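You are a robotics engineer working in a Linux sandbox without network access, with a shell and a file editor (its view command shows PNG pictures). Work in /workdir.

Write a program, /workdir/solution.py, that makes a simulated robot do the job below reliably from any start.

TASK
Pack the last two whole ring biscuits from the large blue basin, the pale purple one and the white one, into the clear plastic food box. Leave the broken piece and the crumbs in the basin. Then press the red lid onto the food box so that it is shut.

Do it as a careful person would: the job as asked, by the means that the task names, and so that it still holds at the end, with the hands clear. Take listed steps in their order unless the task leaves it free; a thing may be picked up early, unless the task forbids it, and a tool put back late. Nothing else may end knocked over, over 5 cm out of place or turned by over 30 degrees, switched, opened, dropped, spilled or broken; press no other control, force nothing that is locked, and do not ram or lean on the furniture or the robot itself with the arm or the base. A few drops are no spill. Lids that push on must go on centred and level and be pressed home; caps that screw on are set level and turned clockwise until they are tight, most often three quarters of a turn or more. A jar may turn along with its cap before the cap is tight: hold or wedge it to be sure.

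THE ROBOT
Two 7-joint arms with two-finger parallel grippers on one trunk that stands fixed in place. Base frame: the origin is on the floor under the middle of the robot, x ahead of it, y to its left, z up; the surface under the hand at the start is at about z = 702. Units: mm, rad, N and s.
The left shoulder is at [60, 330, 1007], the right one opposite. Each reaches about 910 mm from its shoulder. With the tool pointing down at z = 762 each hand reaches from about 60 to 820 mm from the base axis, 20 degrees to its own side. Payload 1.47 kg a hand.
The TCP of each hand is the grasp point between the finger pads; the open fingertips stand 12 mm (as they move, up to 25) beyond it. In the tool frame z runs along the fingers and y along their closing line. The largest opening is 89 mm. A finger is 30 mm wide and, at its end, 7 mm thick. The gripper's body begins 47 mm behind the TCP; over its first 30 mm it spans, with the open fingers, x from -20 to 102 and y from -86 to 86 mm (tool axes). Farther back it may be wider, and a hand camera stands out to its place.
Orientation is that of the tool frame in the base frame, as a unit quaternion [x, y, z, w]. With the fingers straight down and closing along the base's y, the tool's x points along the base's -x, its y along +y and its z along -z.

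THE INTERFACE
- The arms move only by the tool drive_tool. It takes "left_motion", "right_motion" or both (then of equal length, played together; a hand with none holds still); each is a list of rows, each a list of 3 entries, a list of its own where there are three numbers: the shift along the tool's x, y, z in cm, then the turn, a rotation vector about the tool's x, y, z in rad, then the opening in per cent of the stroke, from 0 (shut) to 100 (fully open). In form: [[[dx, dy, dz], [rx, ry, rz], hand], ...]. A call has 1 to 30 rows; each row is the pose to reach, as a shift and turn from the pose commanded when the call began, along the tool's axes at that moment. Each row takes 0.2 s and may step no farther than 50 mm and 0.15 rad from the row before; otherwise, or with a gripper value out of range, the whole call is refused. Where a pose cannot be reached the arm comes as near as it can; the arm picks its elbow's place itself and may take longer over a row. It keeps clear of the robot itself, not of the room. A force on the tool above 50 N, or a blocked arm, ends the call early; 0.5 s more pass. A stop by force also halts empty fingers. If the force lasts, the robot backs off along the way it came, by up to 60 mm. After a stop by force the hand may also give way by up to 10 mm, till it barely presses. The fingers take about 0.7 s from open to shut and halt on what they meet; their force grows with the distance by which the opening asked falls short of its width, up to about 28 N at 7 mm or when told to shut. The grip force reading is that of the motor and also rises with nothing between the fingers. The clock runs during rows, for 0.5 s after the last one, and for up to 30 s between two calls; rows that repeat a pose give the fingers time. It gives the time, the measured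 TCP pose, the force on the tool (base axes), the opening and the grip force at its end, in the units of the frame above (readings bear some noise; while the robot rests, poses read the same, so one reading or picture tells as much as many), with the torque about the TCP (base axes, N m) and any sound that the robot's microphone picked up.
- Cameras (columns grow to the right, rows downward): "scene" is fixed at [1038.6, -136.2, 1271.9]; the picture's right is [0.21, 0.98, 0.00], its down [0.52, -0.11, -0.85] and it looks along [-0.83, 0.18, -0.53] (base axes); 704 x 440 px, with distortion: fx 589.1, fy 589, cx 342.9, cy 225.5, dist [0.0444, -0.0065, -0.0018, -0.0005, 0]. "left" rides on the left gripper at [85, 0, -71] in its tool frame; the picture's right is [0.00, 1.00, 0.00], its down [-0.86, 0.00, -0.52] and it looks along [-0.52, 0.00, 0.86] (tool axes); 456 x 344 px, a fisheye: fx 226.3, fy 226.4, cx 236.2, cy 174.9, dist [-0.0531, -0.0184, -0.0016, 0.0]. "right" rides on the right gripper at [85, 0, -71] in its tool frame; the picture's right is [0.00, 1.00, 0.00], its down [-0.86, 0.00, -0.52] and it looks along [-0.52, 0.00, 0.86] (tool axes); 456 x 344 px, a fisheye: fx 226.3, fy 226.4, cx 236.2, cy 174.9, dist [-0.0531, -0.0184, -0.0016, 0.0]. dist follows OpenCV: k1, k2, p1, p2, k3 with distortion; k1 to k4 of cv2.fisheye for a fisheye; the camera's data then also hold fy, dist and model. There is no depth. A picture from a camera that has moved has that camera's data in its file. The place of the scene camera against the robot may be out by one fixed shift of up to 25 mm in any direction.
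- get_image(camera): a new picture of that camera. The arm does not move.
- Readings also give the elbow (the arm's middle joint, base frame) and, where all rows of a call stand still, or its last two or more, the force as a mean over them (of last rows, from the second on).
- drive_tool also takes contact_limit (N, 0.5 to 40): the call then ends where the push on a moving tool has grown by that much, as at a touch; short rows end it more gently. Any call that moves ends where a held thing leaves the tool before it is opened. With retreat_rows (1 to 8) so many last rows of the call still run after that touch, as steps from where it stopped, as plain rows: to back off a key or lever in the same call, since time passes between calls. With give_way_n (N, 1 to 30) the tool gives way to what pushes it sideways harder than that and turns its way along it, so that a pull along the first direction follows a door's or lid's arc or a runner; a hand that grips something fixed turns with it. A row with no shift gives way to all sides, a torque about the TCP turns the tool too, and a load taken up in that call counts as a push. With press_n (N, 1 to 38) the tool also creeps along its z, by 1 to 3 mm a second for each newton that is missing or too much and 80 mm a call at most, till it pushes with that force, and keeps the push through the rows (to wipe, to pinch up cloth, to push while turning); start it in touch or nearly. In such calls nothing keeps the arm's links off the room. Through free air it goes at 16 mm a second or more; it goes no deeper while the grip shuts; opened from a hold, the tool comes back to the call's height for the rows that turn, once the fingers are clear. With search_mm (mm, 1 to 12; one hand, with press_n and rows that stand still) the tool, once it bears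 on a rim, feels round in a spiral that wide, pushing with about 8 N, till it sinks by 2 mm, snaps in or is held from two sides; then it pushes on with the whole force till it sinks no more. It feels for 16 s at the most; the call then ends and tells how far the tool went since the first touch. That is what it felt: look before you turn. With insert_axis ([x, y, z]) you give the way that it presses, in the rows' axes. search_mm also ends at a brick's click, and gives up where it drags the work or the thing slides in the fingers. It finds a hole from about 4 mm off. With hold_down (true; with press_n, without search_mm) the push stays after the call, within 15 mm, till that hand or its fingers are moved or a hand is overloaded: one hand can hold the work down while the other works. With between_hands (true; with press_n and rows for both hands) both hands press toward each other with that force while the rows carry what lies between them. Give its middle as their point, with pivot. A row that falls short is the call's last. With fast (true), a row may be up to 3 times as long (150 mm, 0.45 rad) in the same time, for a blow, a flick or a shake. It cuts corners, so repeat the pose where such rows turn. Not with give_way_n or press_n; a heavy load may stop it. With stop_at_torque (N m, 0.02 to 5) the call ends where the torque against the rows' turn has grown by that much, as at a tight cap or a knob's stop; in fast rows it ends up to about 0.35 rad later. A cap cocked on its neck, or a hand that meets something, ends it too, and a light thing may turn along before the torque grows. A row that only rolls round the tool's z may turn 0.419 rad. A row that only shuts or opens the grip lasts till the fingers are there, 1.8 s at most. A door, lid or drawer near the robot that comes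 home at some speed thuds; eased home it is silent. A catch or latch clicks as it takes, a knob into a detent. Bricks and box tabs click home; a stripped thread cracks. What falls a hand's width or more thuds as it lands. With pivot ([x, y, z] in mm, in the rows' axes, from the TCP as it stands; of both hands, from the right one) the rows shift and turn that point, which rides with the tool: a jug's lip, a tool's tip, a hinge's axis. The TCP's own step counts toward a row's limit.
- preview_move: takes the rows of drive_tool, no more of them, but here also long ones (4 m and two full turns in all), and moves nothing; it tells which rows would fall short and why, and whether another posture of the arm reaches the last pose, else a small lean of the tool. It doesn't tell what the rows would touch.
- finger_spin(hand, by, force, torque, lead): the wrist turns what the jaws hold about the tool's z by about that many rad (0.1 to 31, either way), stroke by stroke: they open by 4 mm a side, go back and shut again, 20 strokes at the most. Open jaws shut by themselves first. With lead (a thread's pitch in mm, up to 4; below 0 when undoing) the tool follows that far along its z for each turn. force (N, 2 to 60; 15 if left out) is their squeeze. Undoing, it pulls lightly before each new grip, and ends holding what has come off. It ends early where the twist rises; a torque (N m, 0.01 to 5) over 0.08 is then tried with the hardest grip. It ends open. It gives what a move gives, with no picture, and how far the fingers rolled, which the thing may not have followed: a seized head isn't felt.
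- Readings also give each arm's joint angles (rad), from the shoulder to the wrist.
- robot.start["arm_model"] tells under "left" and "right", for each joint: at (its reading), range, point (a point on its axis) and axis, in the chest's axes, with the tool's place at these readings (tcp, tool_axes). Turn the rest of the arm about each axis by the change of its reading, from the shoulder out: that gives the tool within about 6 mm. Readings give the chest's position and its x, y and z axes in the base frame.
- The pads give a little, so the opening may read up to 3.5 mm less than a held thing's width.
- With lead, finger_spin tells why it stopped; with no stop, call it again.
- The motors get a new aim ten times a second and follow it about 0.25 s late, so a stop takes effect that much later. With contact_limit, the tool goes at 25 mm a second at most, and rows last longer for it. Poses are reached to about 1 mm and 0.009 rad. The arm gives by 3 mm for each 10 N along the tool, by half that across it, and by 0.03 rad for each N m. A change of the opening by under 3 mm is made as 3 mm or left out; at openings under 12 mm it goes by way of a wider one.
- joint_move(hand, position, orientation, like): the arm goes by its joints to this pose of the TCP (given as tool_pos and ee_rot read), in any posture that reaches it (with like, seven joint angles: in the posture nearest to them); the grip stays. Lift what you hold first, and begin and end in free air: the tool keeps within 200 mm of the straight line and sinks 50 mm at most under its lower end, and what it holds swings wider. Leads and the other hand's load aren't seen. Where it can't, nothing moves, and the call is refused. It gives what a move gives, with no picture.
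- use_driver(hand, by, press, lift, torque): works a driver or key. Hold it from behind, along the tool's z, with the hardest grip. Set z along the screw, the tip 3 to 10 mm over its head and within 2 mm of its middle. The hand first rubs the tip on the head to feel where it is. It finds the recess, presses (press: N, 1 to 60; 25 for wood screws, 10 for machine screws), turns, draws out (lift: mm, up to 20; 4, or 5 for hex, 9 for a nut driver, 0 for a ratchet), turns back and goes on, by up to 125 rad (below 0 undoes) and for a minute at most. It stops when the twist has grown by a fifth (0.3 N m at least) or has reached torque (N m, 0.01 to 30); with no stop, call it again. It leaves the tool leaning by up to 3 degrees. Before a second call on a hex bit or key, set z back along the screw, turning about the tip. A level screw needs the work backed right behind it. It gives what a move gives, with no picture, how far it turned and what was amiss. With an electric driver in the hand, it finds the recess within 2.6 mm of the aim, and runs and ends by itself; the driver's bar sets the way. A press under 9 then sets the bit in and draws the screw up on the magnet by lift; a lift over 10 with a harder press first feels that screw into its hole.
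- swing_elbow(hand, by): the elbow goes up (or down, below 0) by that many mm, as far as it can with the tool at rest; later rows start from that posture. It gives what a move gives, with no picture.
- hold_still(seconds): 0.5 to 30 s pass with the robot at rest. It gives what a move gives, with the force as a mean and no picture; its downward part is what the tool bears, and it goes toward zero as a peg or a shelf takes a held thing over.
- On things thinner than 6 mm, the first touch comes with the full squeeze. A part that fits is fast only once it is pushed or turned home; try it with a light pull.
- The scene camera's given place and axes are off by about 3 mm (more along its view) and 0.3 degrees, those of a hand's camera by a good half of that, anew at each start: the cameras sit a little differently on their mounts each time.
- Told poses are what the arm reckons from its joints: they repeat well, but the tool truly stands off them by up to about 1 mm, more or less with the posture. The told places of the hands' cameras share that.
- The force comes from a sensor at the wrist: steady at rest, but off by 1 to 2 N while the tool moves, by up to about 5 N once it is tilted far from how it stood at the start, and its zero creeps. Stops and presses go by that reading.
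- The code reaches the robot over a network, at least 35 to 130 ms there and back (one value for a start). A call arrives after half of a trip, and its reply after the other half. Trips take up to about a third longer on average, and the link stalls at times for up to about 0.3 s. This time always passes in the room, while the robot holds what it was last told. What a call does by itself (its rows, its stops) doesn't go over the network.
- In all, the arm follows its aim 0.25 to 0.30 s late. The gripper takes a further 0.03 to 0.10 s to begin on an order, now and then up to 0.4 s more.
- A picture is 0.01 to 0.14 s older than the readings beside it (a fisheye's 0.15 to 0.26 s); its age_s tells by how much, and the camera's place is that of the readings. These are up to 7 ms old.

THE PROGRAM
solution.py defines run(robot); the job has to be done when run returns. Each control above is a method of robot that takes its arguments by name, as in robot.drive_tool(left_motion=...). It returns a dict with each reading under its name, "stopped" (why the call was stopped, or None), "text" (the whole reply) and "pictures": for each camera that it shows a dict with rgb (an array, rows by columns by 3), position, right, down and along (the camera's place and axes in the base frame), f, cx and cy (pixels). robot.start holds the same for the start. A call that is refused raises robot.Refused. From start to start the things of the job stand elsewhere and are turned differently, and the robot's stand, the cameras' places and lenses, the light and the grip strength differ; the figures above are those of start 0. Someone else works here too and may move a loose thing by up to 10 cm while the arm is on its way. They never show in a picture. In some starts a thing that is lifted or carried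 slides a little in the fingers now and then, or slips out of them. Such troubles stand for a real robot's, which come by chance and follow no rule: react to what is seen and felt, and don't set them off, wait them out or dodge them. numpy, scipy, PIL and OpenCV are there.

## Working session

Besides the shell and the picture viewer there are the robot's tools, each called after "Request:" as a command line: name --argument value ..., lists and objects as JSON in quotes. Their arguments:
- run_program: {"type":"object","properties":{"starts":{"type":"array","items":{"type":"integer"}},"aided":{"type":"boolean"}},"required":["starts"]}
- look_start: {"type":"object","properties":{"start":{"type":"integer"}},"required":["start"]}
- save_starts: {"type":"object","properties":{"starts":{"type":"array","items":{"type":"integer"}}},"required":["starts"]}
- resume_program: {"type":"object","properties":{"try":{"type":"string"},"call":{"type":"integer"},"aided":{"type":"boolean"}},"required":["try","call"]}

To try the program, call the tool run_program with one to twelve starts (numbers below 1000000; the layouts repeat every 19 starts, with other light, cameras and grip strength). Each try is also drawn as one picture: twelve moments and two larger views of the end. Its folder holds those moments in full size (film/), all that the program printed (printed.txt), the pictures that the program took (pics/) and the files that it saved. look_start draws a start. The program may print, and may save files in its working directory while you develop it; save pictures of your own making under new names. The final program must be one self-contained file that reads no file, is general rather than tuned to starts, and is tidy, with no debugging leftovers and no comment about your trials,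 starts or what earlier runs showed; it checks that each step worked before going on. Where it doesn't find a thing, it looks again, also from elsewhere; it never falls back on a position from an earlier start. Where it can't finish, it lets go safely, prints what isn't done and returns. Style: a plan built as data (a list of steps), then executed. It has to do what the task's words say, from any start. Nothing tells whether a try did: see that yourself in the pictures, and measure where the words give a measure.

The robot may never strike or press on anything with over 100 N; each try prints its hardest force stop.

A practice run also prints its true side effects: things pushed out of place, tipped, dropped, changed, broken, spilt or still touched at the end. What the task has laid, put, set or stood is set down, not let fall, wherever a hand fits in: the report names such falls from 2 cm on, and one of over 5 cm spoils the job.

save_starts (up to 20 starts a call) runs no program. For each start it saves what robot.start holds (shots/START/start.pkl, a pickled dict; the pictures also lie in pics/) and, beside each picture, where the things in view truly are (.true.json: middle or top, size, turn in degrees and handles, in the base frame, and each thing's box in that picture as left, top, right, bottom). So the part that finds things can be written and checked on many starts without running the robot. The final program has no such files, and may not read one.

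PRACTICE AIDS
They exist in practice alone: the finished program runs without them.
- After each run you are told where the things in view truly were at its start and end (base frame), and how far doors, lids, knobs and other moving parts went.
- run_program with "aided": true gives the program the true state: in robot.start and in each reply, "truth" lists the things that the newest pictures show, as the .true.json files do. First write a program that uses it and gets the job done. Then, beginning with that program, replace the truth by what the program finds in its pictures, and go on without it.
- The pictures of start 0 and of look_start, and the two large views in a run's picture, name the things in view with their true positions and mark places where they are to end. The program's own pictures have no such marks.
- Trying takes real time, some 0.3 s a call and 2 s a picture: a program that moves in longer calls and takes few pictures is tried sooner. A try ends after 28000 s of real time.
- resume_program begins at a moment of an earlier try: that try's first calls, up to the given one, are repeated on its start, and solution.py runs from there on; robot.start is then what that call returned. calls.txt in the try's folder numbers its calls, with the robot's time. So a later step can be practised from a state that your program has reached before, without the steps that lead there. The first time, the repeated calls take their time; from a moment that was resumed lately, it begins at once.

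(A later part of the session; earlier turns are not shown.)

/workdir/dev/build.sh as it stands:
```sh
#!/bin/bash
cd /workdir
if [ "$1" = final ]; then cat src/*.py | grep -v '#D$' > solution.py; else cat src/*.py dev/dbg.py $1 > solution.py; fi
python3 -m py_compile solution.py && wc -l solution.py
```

```bash
cd /workdir && cat dev/dbg.py && dev/build.sh && cat dev/s.sh
```

```text
import pickle
_D = dict(n=0, truth=None, log=open("log.txt", "w"))
def _w(*a):
    print(_D["n"], *a, file=_D["log"], flush=True)
def dbg_call(control, arguments, reply):
    _D["n"] += 1
    if control == "get_image":
        _D["truth"] = reply.get("truth")
        for t in _D["truth"] or []:
            if not all(k in t for k in ("size", "centre", "yaw", "tilt")): continue
            key = (t["name"], tuple(t["size"])); old = _D.setdefault(key, t)
            if np.linalg.norm(np.subtract(t["centre"], old["centre"])) > 3.5:
                _w("MOVED", t["name"], _f(old["centre"], 0), old["yaw"], "->", _f(t["centre"], 0), t["yaw"], "t", t["tilt"]); _D[key] = t
    if reply.get("heard"): _w("HEARD", reply["heard"])
    if reply.get("stopped") and "changed by as much" not in reply["stopped"]: _w("STOP", reply["stopped"][:90])
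def dbg_pic(hand, picture):
    pickle.dump(dict(pic=picture, truth=_D["truth"], mount=(hand.mount.p, hand.mount.R), st={k: v for k, v in hand.link.readings.items() if k not in ("pictures", "truth")}), open(f"v{_D['n']:03d}.pkl", "wb"))
def _f(a, n=1): return "[" + " ".join(f"{x:.{n}f}" for x in np.ravel(a)) + "]"
def dbg(tag, x):
    tr = [t for t in _D["truth"] or [] if t["name"] == {"box": "food box", "lid": "lid", "rings": "ring biscuit", "packed": "ring biscuit"}.get(tag)]
    tr = " ".join(f"| T {_f(t['centre'], 0)} {t['yaw']:.0f} t{t['tilt']}" for t in tr)
    if isinstance(x, Fit):
        m = f"mount {_f(x.mount.p)} {_f(Rotation.from_matrix(x.mount.R).as_rotvec(degrees=True), 2)}" if x.mount.p.any() else ""
        _w(tag, _f(x.pose.p), f"yaw {x.pose.yaw:.1f} tilt {x.pose.tilt:.1f} s{x.support:.2f} v{x.in_sight:.2f}", m, tr)
    elif isinstance(x, Pose): _w(tag, _f(x.p), f"yaw {x.yaw:.1f} tilt {x.tilt:.1f}", tr)
    elif tag in ("rings", "packed"): _w(tag, *[f"{_f(r.point[:2])} s{r.score:.2f} p{r.purple:.2f}" for r in x], tr)
    elif isinstance(x, tuple): _w(tag, *[a if isinstance(a, str) else _f(a) for a in x])
    else: _w(tag, x if isinstance(x, str) else _f(x))

_run = run
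def run(robot):
    import traceback
    try: _run(robot)
    except Exception:
        _w("TROUBLE CRASH", traceback.format_exc())
1161 solution.py
#!/bin/bash
# summary of the last N runs
for d in $(ls -d /workdir/runs/* | tail -$1); do echo "== $(basename $d)"; grep -E "${2:-TROUBLE|STOP|HEARD}" $d/log.txt | cut -c1-${3:-170}; tail -2 $d/printed.txt | grep -v -E "^Done|^Trying" | cut -c1-200; done
```

Request:
run_program --starts '[200,201,202,203,204,205,206,207,208,209,210,211]'

```text
start 200: the program ran to its end; ended at 245 s after 146 calls; force stops 0; side effects: none; picture: runs/041_start200/film.png
truly, at the start (base frame, mm): ring biscuit middle [595.0, 260.0, 712.0], turned -90.0 degrees; food box middle [545.0, 25.0, 732.0], turned -1.0 degrees; ring biscuit middle [535.0, 250.0, 711.0], turned -90.0 degrees; lid middle [550.0, -130.0, 720.0], turned -90.0 degrees; large serving basin middle [550.0, 260.0, 743.0], turned -90.0 degrees; icing crumb middle [495.0, 265.0, 707.0], turned -92.0 degrees; broken biscuit middle [498.0, 292.0, 709.0], turned -92.0 degrees; icing crumb middle [486.0, 309.0, 708.0], turned -92.0 degrees
truly, at the end (base frame, mm): ring biscuit middle [572.0, 23.0, 713.0], turned -30.0 degrees; food box middle [546.0, 24.0, 732.0], turned -1.0 degrees; ring biscuit middle [524.0, 23.0, 712.0], turned -81.0 degrees; large serving basin middle [550.0, 260.0, 743.0], turned -90.0 degrees; broken biscuit middle [498.0, 292.0, 709.0], turned -92.0 degrees; icing crumb middle [495.0, 265.0, 707.0], turned -92.0 degrees; tongs middle [525.0, -640.0, 717.0], turned 2.0 degrees; lid middle [546.0, 24.0, 761.0], turned -1.0 degrees
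Done: both ring biscuits are in the food box, and its lid has snapped shut.

start 201: the program ran to its end; ended at 247 s after 147 calls; force stops 0; side effects: none; picture: runs/041_start201/film.png
truly, at the start (base frame, mm): ring biscuit middle [645.0, 210.0, 712.0], turned -90.0 degrees; food box middle [528.0, 8.0, 732.0], turned 136.0 degrees; ring biscuit middle [585.0, 200.0, 711.0], turned -90.0 degrees; large serving basin middle [600.0, 210.0, 743.0], turned -90.0 degrees; icing crumb middle [536.0, 259.0, 708.0], turned -92.0 degrees; icing crumb middle [552.0, 260.0, 708.0], turned -93.0 degrees; broken biscuit middle [548.0, 242.0, 709.0], turned -92.0 degrees; icing crumb middle [545.0, 215.0, 707.0], turned -92.0 degrees; lid middle [600.0, -180.0, 720.0], turned -90.0 degrees
truly, at the end (base frame, mm): ring biscuit middle [546.0, -11.0, 713.0], turned -87.0 degrees; food box middle [529.0, 8.0, 732.0], turned 136.0 degrees; ring biscuit middle [512.0, 23.0, 712.0], turned -124.0 degrees; icing crumb middle [536.0, 259.0, 708.0], turned -92.0 degrees; icing crumb middle [552.0, 260.0, 708.0], turned -93.0 degrees; broken biscuit middle [548.0, 242.0, 709.0], turned -92.0 degrees; large serving basin middle [600.0, 210.0, 743.0], turned -90.0 degrees; icing crumb middle [545.0, 215.0, 707.0], turned -92.0 degrees; lid middle [529.0, 8.0, 761.0], turned -44.0 degrees; tongs middle [575.0, -690.0, 717.0], turned 2.0 degrees
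Done: both ring biscuits are in the food box, and its lid has snapped shut.

start 202: the program ran to its end; ended at 260 s after 146 calls; force stops 0; side effects: none; picture: runs/041_start202/film.png
truly, at the start (base frame, mm): ring biscuit middle [595.0, 160.0, 712.0], turned -90.0 degrees; food box middle [507.0, -25.0, 732.0], turned 169.0 degrees; ring biscuit middle [535.0, 150.0, 711.0], turned -90.0 degrees; large serving basin middle [550.0, 160.0, 743.0], turned -90.0 degrees; icing crumb middle [486.0, 209.0, 708.0], turned -92.0 degrees; broken biscuit middle [498.0, 192.0, 709.0], turned -92.0 degrees; icing crumb middle [495.0, 165.0, 707.0], turned -92.0 degrees; icing crumb middle [502.0, 210.0, 708.0], turned -93.0 degrees; lid middle [550.0, -230.0, 720.0], turned -90.0 degrees
truly, at the end (base frame, mm): ring biscuit middle [533.0, -31.0, 713.0], turned 177.0 degrees; food box middle [509.0, -26.0, 732.0], turned 169.0 degrees; ring biscuit middle [486.0, -22.0, 712.0], turned -82.0 degrees; icing crumb middle [486.0, 209.0, 708.0], turned -92.0 degrees; icing crumb middle [502.0, 210.0, 708.0], turned -93.0 degrees; broken biscuit middle [498.0, 192.0, 709.0], turned -92.0 degrees; large serving basin middle [550.0, 160.0, 743.0], turned -90.0 degrees; icing crumb middle [495.0, 165.0, 707.0], turned -92.0 degrees; lid middle [509.0, -26.0, 761.0], turned -11.0 degrees
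Done: both ring biscuits are in the food box, and its lid has snapped shut.

start 203: the program ran to its end; ended at 253 s after 146 calls; force stops 0; side effects: none; picture: runs/041_start203/film.png
truly, at the start (base frame, mm): ring biscuit middle [595.0, 210.0, 712.0], turned -90.0 degrees; food box middle [469.0, -12.0, 732.0], turned 4.0 degrees; ring biscuit middle [535.0, 200.0, 711.0], turned -90.0 degrees; lid middle [550.0, -180.0, 720.0], turned -90.0 degrees; large serving basin middle [550.0, 210.0, 743.0], turned -90.0 degrees; broken biscuit middle [498.0, 242.0, 709.0], turned -92.0 degrees; icing crumb middle [486.0, 259.0, 708.0], turned -92.0 degrees
truly, at the end (base frame, mm): ring biscuit middle [494.0, -13.0, 713.0], turned -177.0 degrees; food box middle [470.0, -12.0, 732.0], turned 3.0 degrees; ring biscuit middle [446.0, -14.0, 712.0], turned -72.0 degrees; icing crumb middle [486.0, 259.0, 708.0], turned -92.0 degrees; large serving basin middle [550.0, 210.0, 743.0], turned -90.0 degrees; broken biscuit middle [498.0, 242.0, 709.0], turned -92.0 degrees; lid middle [470.0, -12.0, 761.0], turned 3.0 degrees; tongs middle [525.0, -690.0, 717.0], turned 2.0 degrees
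Done: both ring biscuits are in the food box, and its lid has snapped shut.

start 204: the program ran to its end; ended at 246 s after 146 calls; force stops 0; side effects: none; picture: runs/041_start204/film.png
truly, at the start (base frame, mm): ring biscuit middle [595.0, 210.0, 712.0], turned -90.0 degrees; food box middle [553.0, 26.0, 732.0], turned 171.0 degrees; ring biscuit middle [535.0, 200.0, 711.0], turned -90.0 degrees; large serving basin middle [550.0, 210.0, 743.0], turned -90.0 degrees; icing crumb middle [486.0, 259.0, 708.0], turned -92.0 degrees; broken biscuit middle [498.0, 242.0, 709.0], turned -92.0 degrees; icing crumb middle [495.0, 215.0, 707.0], turned -92.0 degrees; lid middle [550.0, -180.0, 720.0], turned -90.0 degrees; taped biscuit carton middle [856.0, 211.0, 822.0], turned -88.0 degrees
truly, at the end (base frame, mm): ring biscuit middle [580.0, 22.0, 713.0], turned -39.0 degrees; food box middle [555.0, 27.0, 732.0], turned 171.0 degrees; ring biscuit middle [533.0, 30.0, 712.0], turned -80.0 degrees; icing crumb middle [486.0, 259.0, 708.0], turned -92.0 degrees; large serving basin middle [550.0, 210.0, 743.0], turned -90.0 degrees; broken biscuit middle [498.0, 242.0, 709.0], turned -92.0 degrees; icing crumb middle [495.0, 215.0, 707.0], turned -92.0 degrees; tongs middle [525.0, -690.0, 717.0], turned 2.0 degrees; lid middle [555.0, 27.0, 761.0], turned -9.0 degrees
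Done: both ring biscuits are in the food box, and its lid has snapped shut.

start 205: the program ran to its end; ended at 293 s after 169 calls; force stops 0; side effects: none; picture: runs/041_start205/film.png
truly, at the start (base frame, mm): ring biscuit middle [595.0, 260.0, 712.0], turned -90.0 degrees; food box middle [448.0, 59.0, 732.0], turned -40.0 degrees; ring biscuit middle [535.0, 250.0, 711.0], turned -90.0 degrees; large serving basin middle [550.0, 260.0, 743.0], turned -90.0 degrees; icing crumb middle [486.0, 309.0, 708.0], turned -92.0 degrees; broken biscuit middle [498.0, 292.0, 709.0], turned -92.0 degrees; icing crumb middle [495.0, 265.0, 707.0], turned -92.0 degrees; lid middle [550.0, -130.0, 720.0], turned -90.0 degrees; taped biscuit carton middle [856.0, 261.0, 822.0], turned -88.0 degrees
truly, at the end (base frame, mm): ring biscuit middle [467.0, 43.0, 713.0], turned -40.0 degrees; food box middle [448.0, 58.0, 732.0], turned -40.0 degrees; ring biscuit middle [429.0, 73.0, 712.0], turned -116.0 degrees; large serving basin middle [550.0, 260.0, 743.0], turned -90.0 degrees; icing crumb middle [486.0, 309.0, 708.0], turned -92.0 degrees; broken biscuit middle [498.0, 292.0, 709.0], turned -92.0 degrees; icing crumb middle [495.0, 265.0, 707.0], turned -92.0 degrees; lid middle [448.0, 58.0, 761.0], turned -40.0 degrees; tongs middle [525.0, -640.0, 717.0], turned 2.0 degrees
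Trying to lay the lid on the box: stopped in row 6 (right hand): the held thing left the tool; the commanded pose is now the measured one
Done: both ring biscuits are in the food box, and its lid has snapped shut.

start 206: the program ran to its end; ended at 260 s after 145 calls; force stops 0; side effects: none; picture: runs/041_start206/film.png
truly, at the start (base frame, mm): ring biscuit middle [595.0, 160.0, 712.0], turned -90.0 degrees; food box middle [510.0, -47.0, 732.0], turned 26.0 degrees; ring biscuit middle [535.0, 150.0, 711.0], turned -90.0 degrees; large serving basin middle [550.0, 160.0, 743.0], turned -90.0 degrees; lid middle [550.0, -230.0, 720.0], turned -90.0 degrees; icing crumb middle [480.0, 188.0, 707.0], turned -92.0 degrees; icing crumb middle [495.0, 165.0, 707.0], turned -92.0 degrees; broken biscuit middle [498.0, 192.0, 709.0], turned -92.0 degrees
truly, at the end (base frame, mm): ring biscuit middle [534.0, -36.0, 713.0], turned -4.0 degrees; food box middle [510.0, -46.0, 732.0], turned 26.0 degrees; ring biscuit middle [490.0, -56.0, 712.0], turned -45.0 degrees; icing crumb middle [486.0, 209.0, 708.0], turned -92.0 degrees; icing crumb middle [480.0, 188.0, 707.0], turned -92.0 degrees; broken biscuit middle [498.0, 192.0, 709.0], turned -92.0 degrees; large serving basin middle [550.0, 160.0, 743.0], turned -90.0 degrees; icing crumb middle [495.0, 165.0, 707.0], turned -92.0 degrees; lid middle [510.0, -46.0, 761.0], turned -154.0 degrees
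Done: both ring biscuits are in the food box, and its lid has snapped shut.

start 207: the program ran to its end; ended at 252 s after 147 calls; force stops 0; side effects: none; picture: runs/041_start207/film.png
truly, at the start (base frame, mm): ring biscuit middle [545.0, 160.0, 712.0], turned -90.0 degrees; food box middle [456.0, -43.0, 732.0], turned 143.0 degrees; ring biscuit middle [485.0, 150.0, 711.0], turned -90.0 degrees; large serving basin middle [500.0, 160.0, 743.0], turned -90.0 degrees; lid middle [500.0, -230.0, 720.0], turned -90.0 degrees; icing crumb middle [436.0, 209.0, 708.0], turned -92.0 degrees; icing crumb middle [431.0, 199.0, 707.0], turned -92.0 degrees; broken biscuit middle [448.0, 192.0, 709.0], turned -92.0 degrees; icing crumb middle [452.0, 210.0, 708.0], turned -93.0 degrees; icing crumb middle [445.0, 165.0, 707.0], turned -92.0 degrees; taped biscuit carton middle [806.0, 161.0, 822.0], turned -88.0 degrees
truly, at the end (base frame, mm): ring biscuit middle [476.0, -57.0, 713.0], turned -66.0 degrees; food box middle [456.0, -42.0, 732.0], turned 143.0 degrees; ring biscuit middle [437.0, -29.0, 712.0], turned -108.0 degrees; icing crumb middle [436.0, 209.0, 708.0], turned -92.0 degrees; icing crumb middle [452.0, 210.0, 708.0], turned -93.0 degrees; large serving basin middle [500.0, 160.0, 743.0], turned -90.0 degrees; icing crumb middle [431.0, 199.0, 707.0], turned -92.0 degrees; broken biscuit middle [448.0, 192.0, 709.0], turned -92.0 degrees; icing crumb middle [445.0, 165.0, 707.0], turned -92.0 degrees; lid middle [456.0, -42.0, 761.0], turned -37.0 degrees; crumpled film bag middle [733.0, 467.0, 710.0], its own corners [[692.0, 413.0, 710.0], [761.0, 406.0, 711.0], [773.0, 516.0, 709.0], [703.0, 523.0, 709.0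]], 100% lying open
Done: both ring biscuits are in the food box, and its lid has snapped shut.

start 208: the program ran to its end; ended at 290 s after 167 calls; force stops 0; side effects: none; picture: runs/041_start208/film.png
truly, at the start (base frame, mm): ring biscuit middle [595.0, 260.0, 712.0], turned -90.0 degrees; food box middle [452.0, 63.0, 732.0], turned 170.0 degrees; ring biscuit middle [535.0, 250.0, 711.0], turned -90.0 degrees; lid middle [550.0, -130.0, 720.0], turned -90.0 degrees; large serving basin middle [550.0, 260.0, 743.0], turned -90.0 degrees; icing crumb middle [480.0, 288.0, 707.0], turned -92.0 degrees; icing crumb middle [486.0, 309.0, 708.0], turned -92.0 degrees; broken biscuit middle [498.0, 292.0, 709.0], turned -92.0 degrees; icing crumb middle [495.0, 265.0, 707.0], turned -92.0 degrees
truly, at the end (base frame, mm): ring biscuit middle [477.0, 57.0, 713.0], turned 178.0 degrees; food box middle [453.0, 62.0, 732.0], turned 169.0 degrees; ring biscuit middle [430.0, 65.0, 712.0], turned -87.0 degrees; large serving basin middle [550.0, 260.0, 743.0], turned -90.0 degrees; icing crumb middle [486.0, 309.0, 708.0], turned -92.0 degrees; icing crumb middle [480.0, 288.0, 707.0], turned -92.0 degrees; broken biscuit middle [498.0, 292.0, 709.0], turned -92.0 degrees; icing crumb middle [495.0, 265.0, 707.0], turned -92.0 degrees; lid middle [453.0, 62.0, 761.0], turned -11.0 degrees; tongs middle [525.0, -640.0, 717.0], turned 2.0 degrees
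Trying to lay the lid on the box: stopped in row 8 (right hand): the held thing left the tool; the commanded pose is now the measured one
Done: both ring biscuits are in the food box, and its lid has snapped shut.

start 209: the program ran to its end; ended at 254 s after 146 calls; force stops 0; side effects: none; picture: runs/041_start209/film.png
truly, at the start (base frame, mm): ring biscuit middle [595.0, 160.0, 712.0], turned -90.0 degrees; food box middle [458.0, -56.0, 732.0], turned -17.0 degrees; ring biscuit middle [535.0, 150.0, 711.0], turned -90.0 degrees; large serving basin middle [550.0, 160.0, 743.0], turned -90.0 degrees; broken biscuit middle [498.0, 192.0, 709.0], turned -92.0 degrees; icing crumb middle [495.0, 165.0, 707.0], turned -92.0 degrees; lid middle [550.0, -230.0, 720.0], turned -90.0 degrees
truly, at the end (base frame, mm): ring biscuit middle [481.0, -65.0, 713.0], turned 163.0 degrees; food box middle [459.0, -56.0, 732.0], turned -17.0 degrees; ring biscuit middle [436.0, -50.0, 712.0], turned -91.0 degrees; broken biscuit middle [498.0, 192.0, 709.0], turned -92.0 degrees; large serving basin middle [550.0, 160.0, 743.0], turned -90.0 degrees; icing crumb middle [495.0, 165.0, 707.0], turned -92.0 degrees; lid middle [459.0, -56.0, 761.0], turned -17.0 degrees
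Done: both ring biscuits are in the food box, and its lid has snapped shut.

start 210: the program ran to its end; ended at 256 s after 146 calls; force stops 0; side effects: none; picture: runs/041_start210/film.png
truly, at the start (base frame, mm): ring biscuit middle [595.0, 210.0, 712.0], turned -90.0 degrees; food box middle [450.0, 39.0, 732.0], turned -176.0 degrees; ring biscuit middle [535.0, 200.0, 711.0], turned -90.0 degrees; large serving basin middle [550.0, 210.0, 743.0], turned -90.0 degrees; broken biscuit middle [498.0, 242.0, 709.0], turned -92.0 degrees; icing crumb middle [495.0, 215.0, 707.0], turned -92.0 degrees; icing crumb middle [486.0, 259.0, 708.0], turned -92.0 degrees; icing crumb middle [502.0, 260.0, 708.0], turned -93.0 degrees; lid middle [550.0, -180.0, 720.0], turned -90.0 degrees; taped biscuit carton middle [856.0, 211.0, 822.0], turned -88.0 degrees
truly, at the end (base frame, mm): ring biscuit middle [477.0, 38.0, 713.0], turned -177.0 degrees; food box middle [450.0, 39.0, 732.0], turned -176.0 degrees; ring biscuit middle [428.0, 38.0, 712.0], turned -67.0 degrees; icing crumb middle [486.0, 259.0, 708.0], turned -92.0 degrees; icing crumb middle [502.0, 260.0, 708.0], turned -93.0 degrees; large serving basin middle [550.0, 210.0, 743.0], turned -90.0 degrees; broken biscuit middle [498.0, 242.0, 709.0], turned -92.0 degrees; icing crumb middle [495.0, 215.0, 707.0], turned -92.0 degrees; lid middle [450.0, 39.0, 761.0], turned 4.0 degrees; tongs middle [525.0, -690.0, 717.0], turned 2.0 degrees
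Done: both ring biscuits are in the food box, and its lid has snapped shut.

start 211: the program ran to its end; ended at 253 s after 145 calls; force stops 0; side effects: none; picture: runs/041_start211/film.png
truly, at the start (base frame, mm): ring biscuit middle [645.0, 210.0, 712.0], turned -90.0 degrees; food box middle [539.0, 14.0, 732.0], turned -156.0 degrees; ring biscuit middle [585.0, 200.0, 711.0], turned -90.0 degrees; large serving basin middle [600.0, 210.0, 743.0], turned -90.0 degrees; icing crumb middle [536.0, 259.0, 708.0], turned -92.0 degrees; broken biscuit middle [548.0, 242.0, 709.0], turned -92.0 degrees; icing crumb middle [545.0, 215.0, 707.0], turned -92.0 degrees; icing crumb middle [552.0, 260.0, 708.0], turned -93.0 degrees; lid middle [600.0, -180.0, 720.0], turned -90.0 degrees
truly, at the end (base frame, mm): ring biscuit middle [563.0, 26.0, 713.0], turned -156.0 degrees; food box middle [540.0, 15.0, 732.0], turned -156.0 degrees; ring biscuit middle [520.0, 6.0, 712.0], turned -55.0 degrees; icing crumb middle [536.0, 259.0, 708.0], turned -92.0 degrees; icing crumb middle [552.0, 260.0, 708.0], turned -93.0 degrees; broken biscuit middle [548.0, 242.0, 709.0], turned -92.0 degrees; large serving basin middle [600.0, 210.0, 743.0], turned -90.0 degrees; icing crumb middle [545.0, 215.0, 707.0], turned -92.0 degrees; lid middle [540.0, 15.0, 761.0], turned -156.0 degrees; tongs middle [575.0, -690.0, 717.0], turned 2.0 degrees
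Done: both ring biscuits are in the food box, and its lid has snapped shut.
```

View /workdir/runs/041_start205/film.png

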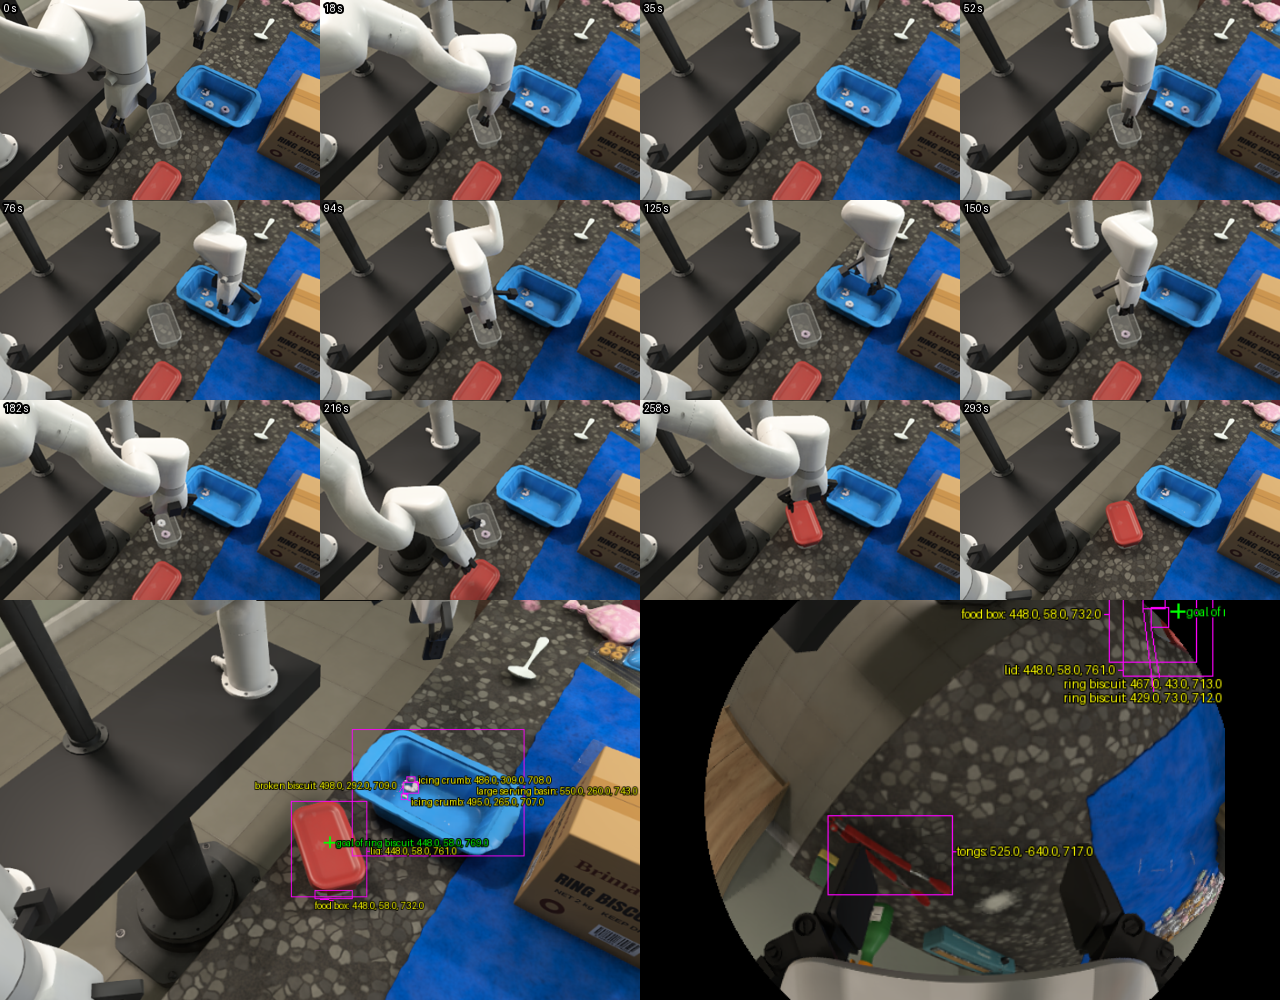

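```bash
cd /workdir && dev/s.sh 12 && grep -h squeeze runs/041_*/log.txt | awk '{print $NF}' | tr -d '[]' | sort -n | tail -8 && cat runs/041_start205/log.txt | cut -c1-150 | tail -45
```

```text
== 041_start200
136 HEARD snap
== 041_start201
136 HEARD snap
== 041_start202
136 HEARD snap
== 041_start203
136 HEARD snap
== 041_start204
136 HEARD snap
== 041_start205
115 STOP stopped in row 6 (right hand): the held thing left the tool; the commanded pose is now the
115 TROUBLE stopped in row 6 (right hand): the held thing left the tool; the commanded pose is now the measured one
158 HEARD snap
== 041_start206
135 HEARD snap
== 041_start207
136 HEARD snap
== 041_start208
114 STOP stopped in row 8 (right hand): the held thing left the tool; the commanded pose is now the
114 TROUBLE stopped in row 8 (right hand): the held thing left the tool; the commanded pose is now the measured one
157 HEARD snap
== 041_start209
136 HEARD snap
== 041_start210
136 HEARD snap
== 041_start211
135 HEARD snap
7.1
7.2
7.2
7.7
7.8
8.4
9.1
9.3
47 squeeze [40.8] [40.7] [0.1]
48 squeeze [37.6] [38.0] [0.0]
49 squeeze [34.4] [34.0] [0.1]
50 squeeze [31.2] [34.0] [6.7]
54 box [447.8 57.5 762.4] yaw -39.8 tilt 0.0 
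57 set [0.5 -0.5 -0.2] [6.4]
62 box [448.5 58.2 763.0] yaw -39.8 tilt 0.0 s0.97 v1.00  
62 packed [468.1 42.5] s0.38 p1.07 
62 STEP pack the second ring biscuit [109.4]
65 box [448.3 58.3 762.9] yaw -39.7 tilt 0.0 s0.96 v1.00  
65 packed [467.7 42.6] s0.36 p1.07 
72 rings [534.9 250.3] s1.23 p1.00 
72 grip [5.0] [8.0] [10.0] [89.4]
76 rings [534.1 251.1] s1.12 p1.00 
78 floor [0.9 0.1 -2.2]
80 squeeze [40.8] [41.2] [0.0]
81 squeeze [37.6] [37.3] [0.0]
82 squeeze [34.4] [34.0] [0.0]
83 squeeze [31.2] [32.9] [4.2]
87 box [448.7 58.9 763.2] yaw -39.6 tilt 0.0 
90 set [-0.5 0.4 -0.1] [3.8]
95 box [448.5 58.2 763.3] yaw -39.7 tilt 0.0 s0.99 v1.00  
95 packed [429.2 74.2] s0.53 p0.99 [468.7 43.7] s0.44 p1.07 
95 STEP lay the lid on the box [168.4]
103 lid [551.4 -129.3 728.9] yaw -90.0 tilt 0.9 s1.00 v1.00  
106 box [449.1 59.6 763.1] yaw -40.0 tilt 0.0 s0.97 v1.00  
110 lid [551.6 -129.1 729.0] yaw -90.1 tilt 0.5 s0.99 v0.86  
114 pinch [-0.4] [12.9] [27.9]
115 STOP stopped in row 6 (right hand): the held thing left the tool; the commanded pose is now the
115 TROUBLE stopped in row 6 (right hand): the held thing left the tool; the commanded pose is now the measured one
115 STEP lay the lid on the box [201.1]
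124 lid [542.8 -126.2 728.8] yaw 88.7 tilt 0.3 s1.00 v0.90  
127 box [449.1 59.7 763.1] yaw -40.0 tilt 0.0 s0.99 v1.00  
131 lid [543.4 -126.2 728.8] yaw 88.8 tilt 0.3 s1.00 v0.86  
135 pinch [0.0] [12.9] [28.1]
138 lid [450.5 59.8 801.6] yaw 139.5 tilt 2.9 s1.00 v0.72  
141 lid [447.9 67.9 799.2] yaw 140.1 tilt 4.3 s1.00 v0.71  
144 down [0.3 0.5 0.4] yaw 0.1 tilt 0.4 
146 lid [448.6 59.2 772.1] yaw 140.3 tilt 0.5 s1.00 v0.71  
148 STEP press the lid shut [255.8]
154 lid [448.3 58.9 771.2] yaw -39.5 tilt 0.1 s1.00 v0.89  
158 HEARD snap
158 pressed [450.7 60.7 789.8] [-7.0 -6.2 26.4]
166 lid [449.3 58.9 769.5] yaw -39.7 tilt 0.3 s1.00 v0.96  
166 STEP take the hands away [283.5]
```

```bash
cd /workdir && python3 - <<'E'
import glob,re,numpy as np
rows=[]
for f in sorted(glob.glob('runs/0[34]*/log.txt')):
    k=0
    for l in open(f):
        if ' squeeze ' in l:
            a=[float(x) for x in re.findall(r'\[([-\d.]+)\]',l)]
            if a[0]==40.8: k+=1
            if a[0] in (31.2,30.5,29.8,29.1) or (a[0]==34.4 and a[2]>0.8): rows.append((f.split('/')[1],k,*a))
for o in (34.4,31.2,30.5,29.8,29.1):
    v=np.array([r[4] for r in rows if r[2]==o])
    print(o,len(v),np.sort(v).round(1))
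E
grep -h " set " runs/034*/log.txt runs/041*/log.txt | awk '{print $NF}' | tr -d '[]' | sort -n | tr '\n' ' '; grep -l -i -E "dent|crush|broke[^n]" runs/*/*.txt | head
```

```text
34.4 6 [2.7 2.8 3.  3.4 3.5 3.5]
31.2 83 [2.6 2.8 2.8 2.9 3.  3.  3.1 3.1 3.2 3.3 3.3 3.4 3.5 3.5 3.6 3.7 3.7 3.7
 3.8 3.9 3.9 4.  4.  4.1 4.2 4.2 4.3 4.3 4.3 4.4 4.6 4.6 4.8 4.8 4.8 4.8
 4.8 4.9 4.9 5.  5.  5.1 5.1 5.2 5.3 5.3 5.3 5.4 5.6 5.7 5.8 5.9 5.9 5.9
 6.2 6.2 6.2 6.3 6.4 6.5 6.7 6.7 6.7 6.8 6.9 7.  7.  7.  7.1 7.1 7.2 7.2
 7.2 7.2 7.5 7.7 7.7 7.8 8.3 8.4 9.1 9.3 9.4]
30.5 6 [3.5 5.3 7.1 7.4 7.6 7.9]
29.8 0 []
29.1 0 []
2.4 2.8 2.9 3.1 3.3 3.4 3.4 3.6 3.7 3.8 3.8 4.0 4.1 4.1 4.4 4.6 4.7 4.8 4.8 5.0 5.1 5.1 5.2 5.2 5.2 5.3 5.6 5.8 5.8 5.9 6.1 6.1 6.2 6.2 6.2 6.4 6.4 6.9 7.1 7.2 7.3 7.5 7.6 8.0 8.3 8.6 9.3 9.5 
```

```bash
cd /workdir && ls runs | head -30 | tr '\n' ' '; ls runs/041_start205 | grep -v pkl; ls dev; cat NOTES* 2>/dev/null | head -40
```

```text
002_start0 003_start12 004_start7 005_start7 006_start7 007_start7 008_start7 009_start0 009_start11 009_start14 009_start15 009_start2 009_start5 009_start6 009_start8 010_start6 011_start6 012_start6 013_start6 014_start6 015_start6 016_start6 017_start6 018_start6 019_start6 020_start0 020_start1 020_start14 020_start2 020_start3 calls.txt
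film
film.png
log.txt
pics
printed.txt
solution.py
a.jpg
build.sh
common.py
d.sh
dbg.py
j.py
lib0.py
m_left.jpg
m_right.jpg
m_scene.jpg
mont.py
patches.pkl
s.sh
t1.py
t10.py
t2.py
t3.py
t4.py
t5.py
t6.py
t7.py
t8.py
t9.py
t_all.py
t_lid.py
t_rings.py
t_rings2.py
t_rings3.py
t_rings4.py
v.py
x_drop.py
x_press.py
x_rdrop.py
x_res.py
x_ring.py
x_seat.py
x_seat2.py
x_seat3.py
x_short.py
x_tmp.py
```

```bash
cd /workdir && cat dev/x_ring.py | head -60; grep -l -i "x_ring\|squeeze" runs/00*/solution.py | head; grep -i -h "squeeze\|grip" runs/00[2-8]*/printed.txt | head -40 | cut -c1-200
```

```text
def show(job, tag):
    h = job.left
    r = job.link.readings
    _w(tag, r["time_s"], h.pose.p[2], "F", _f(h.reading("contact_force")), h.reading("width"), h.reading("grip_force"), [(_f(t["centre"], 0), t["tilt"]) for t in r["truth"] if t["name"] in ("ring biscuit",)][-1:])

def run(robot):
    robot.start.setdefault("arm_model", {"left": {"point": [[60,330,1007]]}, "right": {"point": [[60,-330,1007]]}})
    job = Job(robot)
    hand = job.left
    def rows(seq):
        t = job.link.readings["time_s"]
        job.link.call("drive_tool", left_motion=[[[0.001 * (k + 1), 0, 0], [0, 0, 0], o / .888] for k, o in enumerate(seq)])
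        return f"{job.link.readings['time_s'] - t - .2 * len(seq):.1f}s w{hand.reading('width')} f{hand.reading('grip_force')}"
    tests = [(35.4, [32.2]), (34.4, [31.2]), (33.9, [30.7]), (36.4, [31.2]), (38, [31.2]),
             (40, list(np.arange(39.5, 31, -0.5))), (40, list(np.arange(39.2, 31, -1))), (44, [40.8, 37.6, 34.4, 31.2]), (46, [32.2]), (46, [31.2])]
    for first, seq in tests:
        res = []
        for _ in range(3):
            hand.set_opening(max(first, 39)); hand.set_opening(first)
            a = rows(seq)
            job.link.call("hold_still", seconds=1)
            res.append(a + f" -> f{hand.reading('grip_force')}")
        _w(first, len(seq), seq[-1].__round__(1), " | ".join(res))
        if job.link.heard: break
left_grip_force: 0.0
right_grip_force: 0.1
chest axes: [[1.0, -0.0001, 0.0], [0.0001, 1.0, 0.0], [0.0, 0.0, 1.0]] dict_keys(['stopped', 'text', 'time_s', 'left_tool_pos', 'left_ee_rot', 'left_contact_force', 'left_wrist_torque', 'left_width', 
left_grip_force: 0.1
```

```bash
cd /workdir && grep -h -B3 "HEARD" runs/*/log.txt | grep -v snap | grep -B3 HEARD | cut -c1-160 | head -50; grep -h HEARD runs/*/log.txt | awk '{$1="";print}' | sort | uniq -c; for f in runs/*/log.txt; do if grep -q -E " -> f" $f; then echo $f; grep -E " -> f|HEARD" $f | cut -c1-200; fi; done
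```

```text
74 rings [534.8 250.9] s0.51 p1.00 | T [530 20 713] -18 t0 | T [535 250 711] -90 t0
76 floor [-0.2 -0.2 0.3]
78 squeeze [32.2] [33.5] [2.4]
79 HEARD crash
--
133 touch [462.1 57.1 791.4]
--
2 32.2 137.2 F [-0.3 0.0 0.2] 33.5 2.0 [('[535 251 712]', 0)]
3 HEARD crash
--
102 squeeze [34.4] [34.5] [0.1]
103 squeeze [31.2] [33.9] [7.0]
104 INJECT 2 8 [564.2 58.6 830.1]
106 HEARD thud
--
40 squeeze [34.4] [34.4] [0.0]
41 squeeze [31.2] [33.2] [4.6]
42 INJECT 2 12 [583.4 123.2 830.1]
44 HEARD thud
--
112 squeeze [34.4] [34.4] [0.2]
113 squeeze [31.2] [32.8] [3.2]
114 INJECT 2 8 [508.9 142.9 830.3]
116 HEARD thud
--
114 squeeze [34.4] [32.8] [2.8]
115 squeeze [30.5] [32.8] [7.6]
116 INJECT 3 8 [530.8 185.5 830.0]
118 HEARD thud
--
162 squeeze [34.4] [34.4] [0.1]
163 squeeze [31.2] [33.6] [5.2]
164 INJECT 10 18 [499.5 43.6 829.9]
166 HEARD thud
--
40 squeeze [34.4] [33.9] [0.1]
41 squeeze [31.2] [33.9] [6.2]
42 INJECT 2 10 [524.6 106.0 830.5]
44 HEARD thud
--
40 squeeze [34.4] [34.8] [0.0]
41 squeeze [31.2] [33.9] [7.2]
42 INJECT 1 10 [589.0 238.8 830.4]
44 HEARD thud
--
40 squeeze [34.4] [33.9] [0.1]
41 squeeze [31.2] [33.9] [5.3]
42 INJECT 2 10 [574.1 163.4 830.1]
44 HEARD thud
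--
      2  HEARD crash
     47  HEARD snap
      9  HEARD thud
runs/028_start3/log.txt
12 35.4 1 32.2 1.2s w33.5 f2.1 -> f2.4 | 1.2s w33.5 f2.3 -> f2.6 | 1.2s w33.5 f2.0 -> f2.5
24 34.4 1 31.2 1.2s w33.5 f3.7 -> f4.4 | 1.1s w33.5 f4.5 -> f4.6 | 1.1s w33.5 f4.2 -> f4.9
36 33.9 1 30.7 1.2s w33.5 f4.8 -> f4.9 | 1.2s w33.5 f4.0 -> f4.6 | 1.1s w33.5 f4.0 -> f4.8
48 36.4 1 31.2 0.6s w33.5 f4.5 -> f4.4 | 0.6s w33.5 f4.1 -> f4.1 | 0.6s w33.5 f4.2 -> f4.1
60 38 1 31.2 0.8s w33.5 f4.7 -> f4.2 | 0.8s w33.5 f4.2 -> f4.6 | 0.8s w33.5 f4.4 -> f4.6
72 40 17 31.5 0.6s w33.5 f4.5 -> f4.5 | 0.6s w33.5 f4.8 -> f4.7 | 0.6s w33.5 f4.4 -> f4.4
84 40 9 31.2 0.8s w33.5 f5.5 -> f5.4 | 1.1s w33.5 f5.5 -> f5.0 | 1.2s w33.5 f4.4 -> f4.8
96 44 4 31.2 0.7s w33.5 f3.1 -> f2.8 | 0.7s w33.5 f4.2 -> f4.6 | 0.9s w33.5 f4.1 -> f4.1
108 46 1 32.2 0.9s w33.5 f2.1 -> f2.6 | 0.8s w33.5 f2.3 -> f2.2 | 0.8s w33.5 f2.4 -> f1.6
120 46 1 31.2 0.8s w33.5 f4.0 -> f4.5 | 0.8s w33.5 f4.4 -> f4.6 | 0.8s w33.5 f4.3 -> f5.1
```

```bash
cd /workdir && for f in $(grep -l "HEARD crash" runs/*/log.txt); do echo $f; grep -B8 -A5 "HEARD crash" $f | cut -c1-200; done; d=$(dirname $(grep -l "HEARD crash" runs/*/log.txt | tail -1)); tail -30 $d/solution.py; cat $d/calls.txt | tail -12 | cut -c1-250
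```

```text
runs/021_start3/log.txt
61 STEP pack the second ring biscuit [104.2]
64 box [506.6 21.6 763.2] yaw -3.6 tilt 0.0 s0.93 v1.00  | T [507 22 732] -4 t0
64 packed [530.1 20.9] s0.34 p1.07 | T [530 20 713] -18 t0 | T [535 250 711] -90 t0
70 rings [533.9 251.4] s0.65 p1.00 | T [530 20 713] -18 t0 | T [535 250 711] -90 t0
70 grip [7.0] [8.0] [0.0] [219.4]
74 rings [534.8 250.9] s0.51 p1.00 | T [530 20 713] -18 t0 | T [535 250 711] -90 t0
76 floor [-0.2 -0.2 0.3]
78 squeeze [32.2] [33.5] [2.4]
79 HEARD crash
80 squeeze [31.4] [31.2] [0.1]
82 squeeze [30.1] [29.9] [0.1]
84 squeeze [28.7] [28.1] [0.1]
86 squeeze [27.4] [27.3] [0.0]
88 TROUBLE the fingers closed on nothing
runs/023_start3/log.txt
2 32.2 137.2 F [-0.3 0.0 0.2] 33.5 2.0 [('[535 251 712]', 0)]
3 HEARD crash
3   still 139.8 F [-0.3 0.0 0.1] 32.0 0.1 [('[7850 -3700 -59994]', 0)]
        m = f"mount {_f(x.mount.p)} {_f(Rotation.from_matrix(x.mount.R).as_rotvec(degrees=True), 2)}" if x.mount.p.any() else ""
        _w(tag, _f(x.pose.p), f"yaw {x.pose.yaw:.1f} tilt {x.pose.tilt:.1f} s{x.support:.2f} v{x.in_sight:.2f}", m, tr)
    elif isinstance(x, Pose): _w(tag, _f(x.p), f"yaw {x.yaw:.1f} tilt {x.tilt:.1f}", tr)
    elif tag in ("rings", "packed"): _w(tag, *[f"{_f(r.point[:2])} s{r.score:.2f} p{r.purple:.2f}" for r in x], tr)
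    elif isinstance(x, tuple): _w(tag, *[a if isinstance(a, str) else _f(a) for a in x])
    else: _w(tag, x if isinstance(x, str) else _f(x))

_run = run
def run(robot):
    import traceback
    try: _run(robot)
    except Exception:
        _w("TROUBLE CRASH", traceback.format_exc())

def show(job, tag):
    h = job.left
    r = job.link.readings
    _w(tag, r["time_s"], "F", _f(h.reading("contact_force")), h.reading("width"), h.reading("grip_force"), [(_f(t["centre"], 0), t["tilt"]) for t in r["truth"] if t["name"] in ("ring biscuit",)][-1:])

def run(robot):
    robot.start.setdefault("arm_model", {"left": {"point": [[60,330,1007]]}, "right": {"point": [[60,-330,1007]]}})
    job = Job(robot)
    hand = job.left
    job.link.call("hold_still", seconds=0.7)
    for o in (32.2, 46, 32.2, 46, 32.2, 46, 31.4, 46, 30.5, 46, 30, 46, 29.5, 46, 29, 46, 28, 46, 27, 46, 26):
        hand.set_opening(o)
        if o < 40:
            show(job, o)
            job.link.call("hold_still", seconds=2); show(job, "  still")
        if job.link.heard: break
69 114.7 s hold_still
70 114.8 s get_image
71 121.4 s drive_tool
72 125.2 s drive_tool
73 126.3 s hold_still
74 126.4 s get_image
75 128.7 s drive_tool
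76 133.1 s drive_tool
77 134.1 s drive_tool
78 135.4 s hold_still
79 137.2 s drive_tool
80 139.8 s hold_still
```

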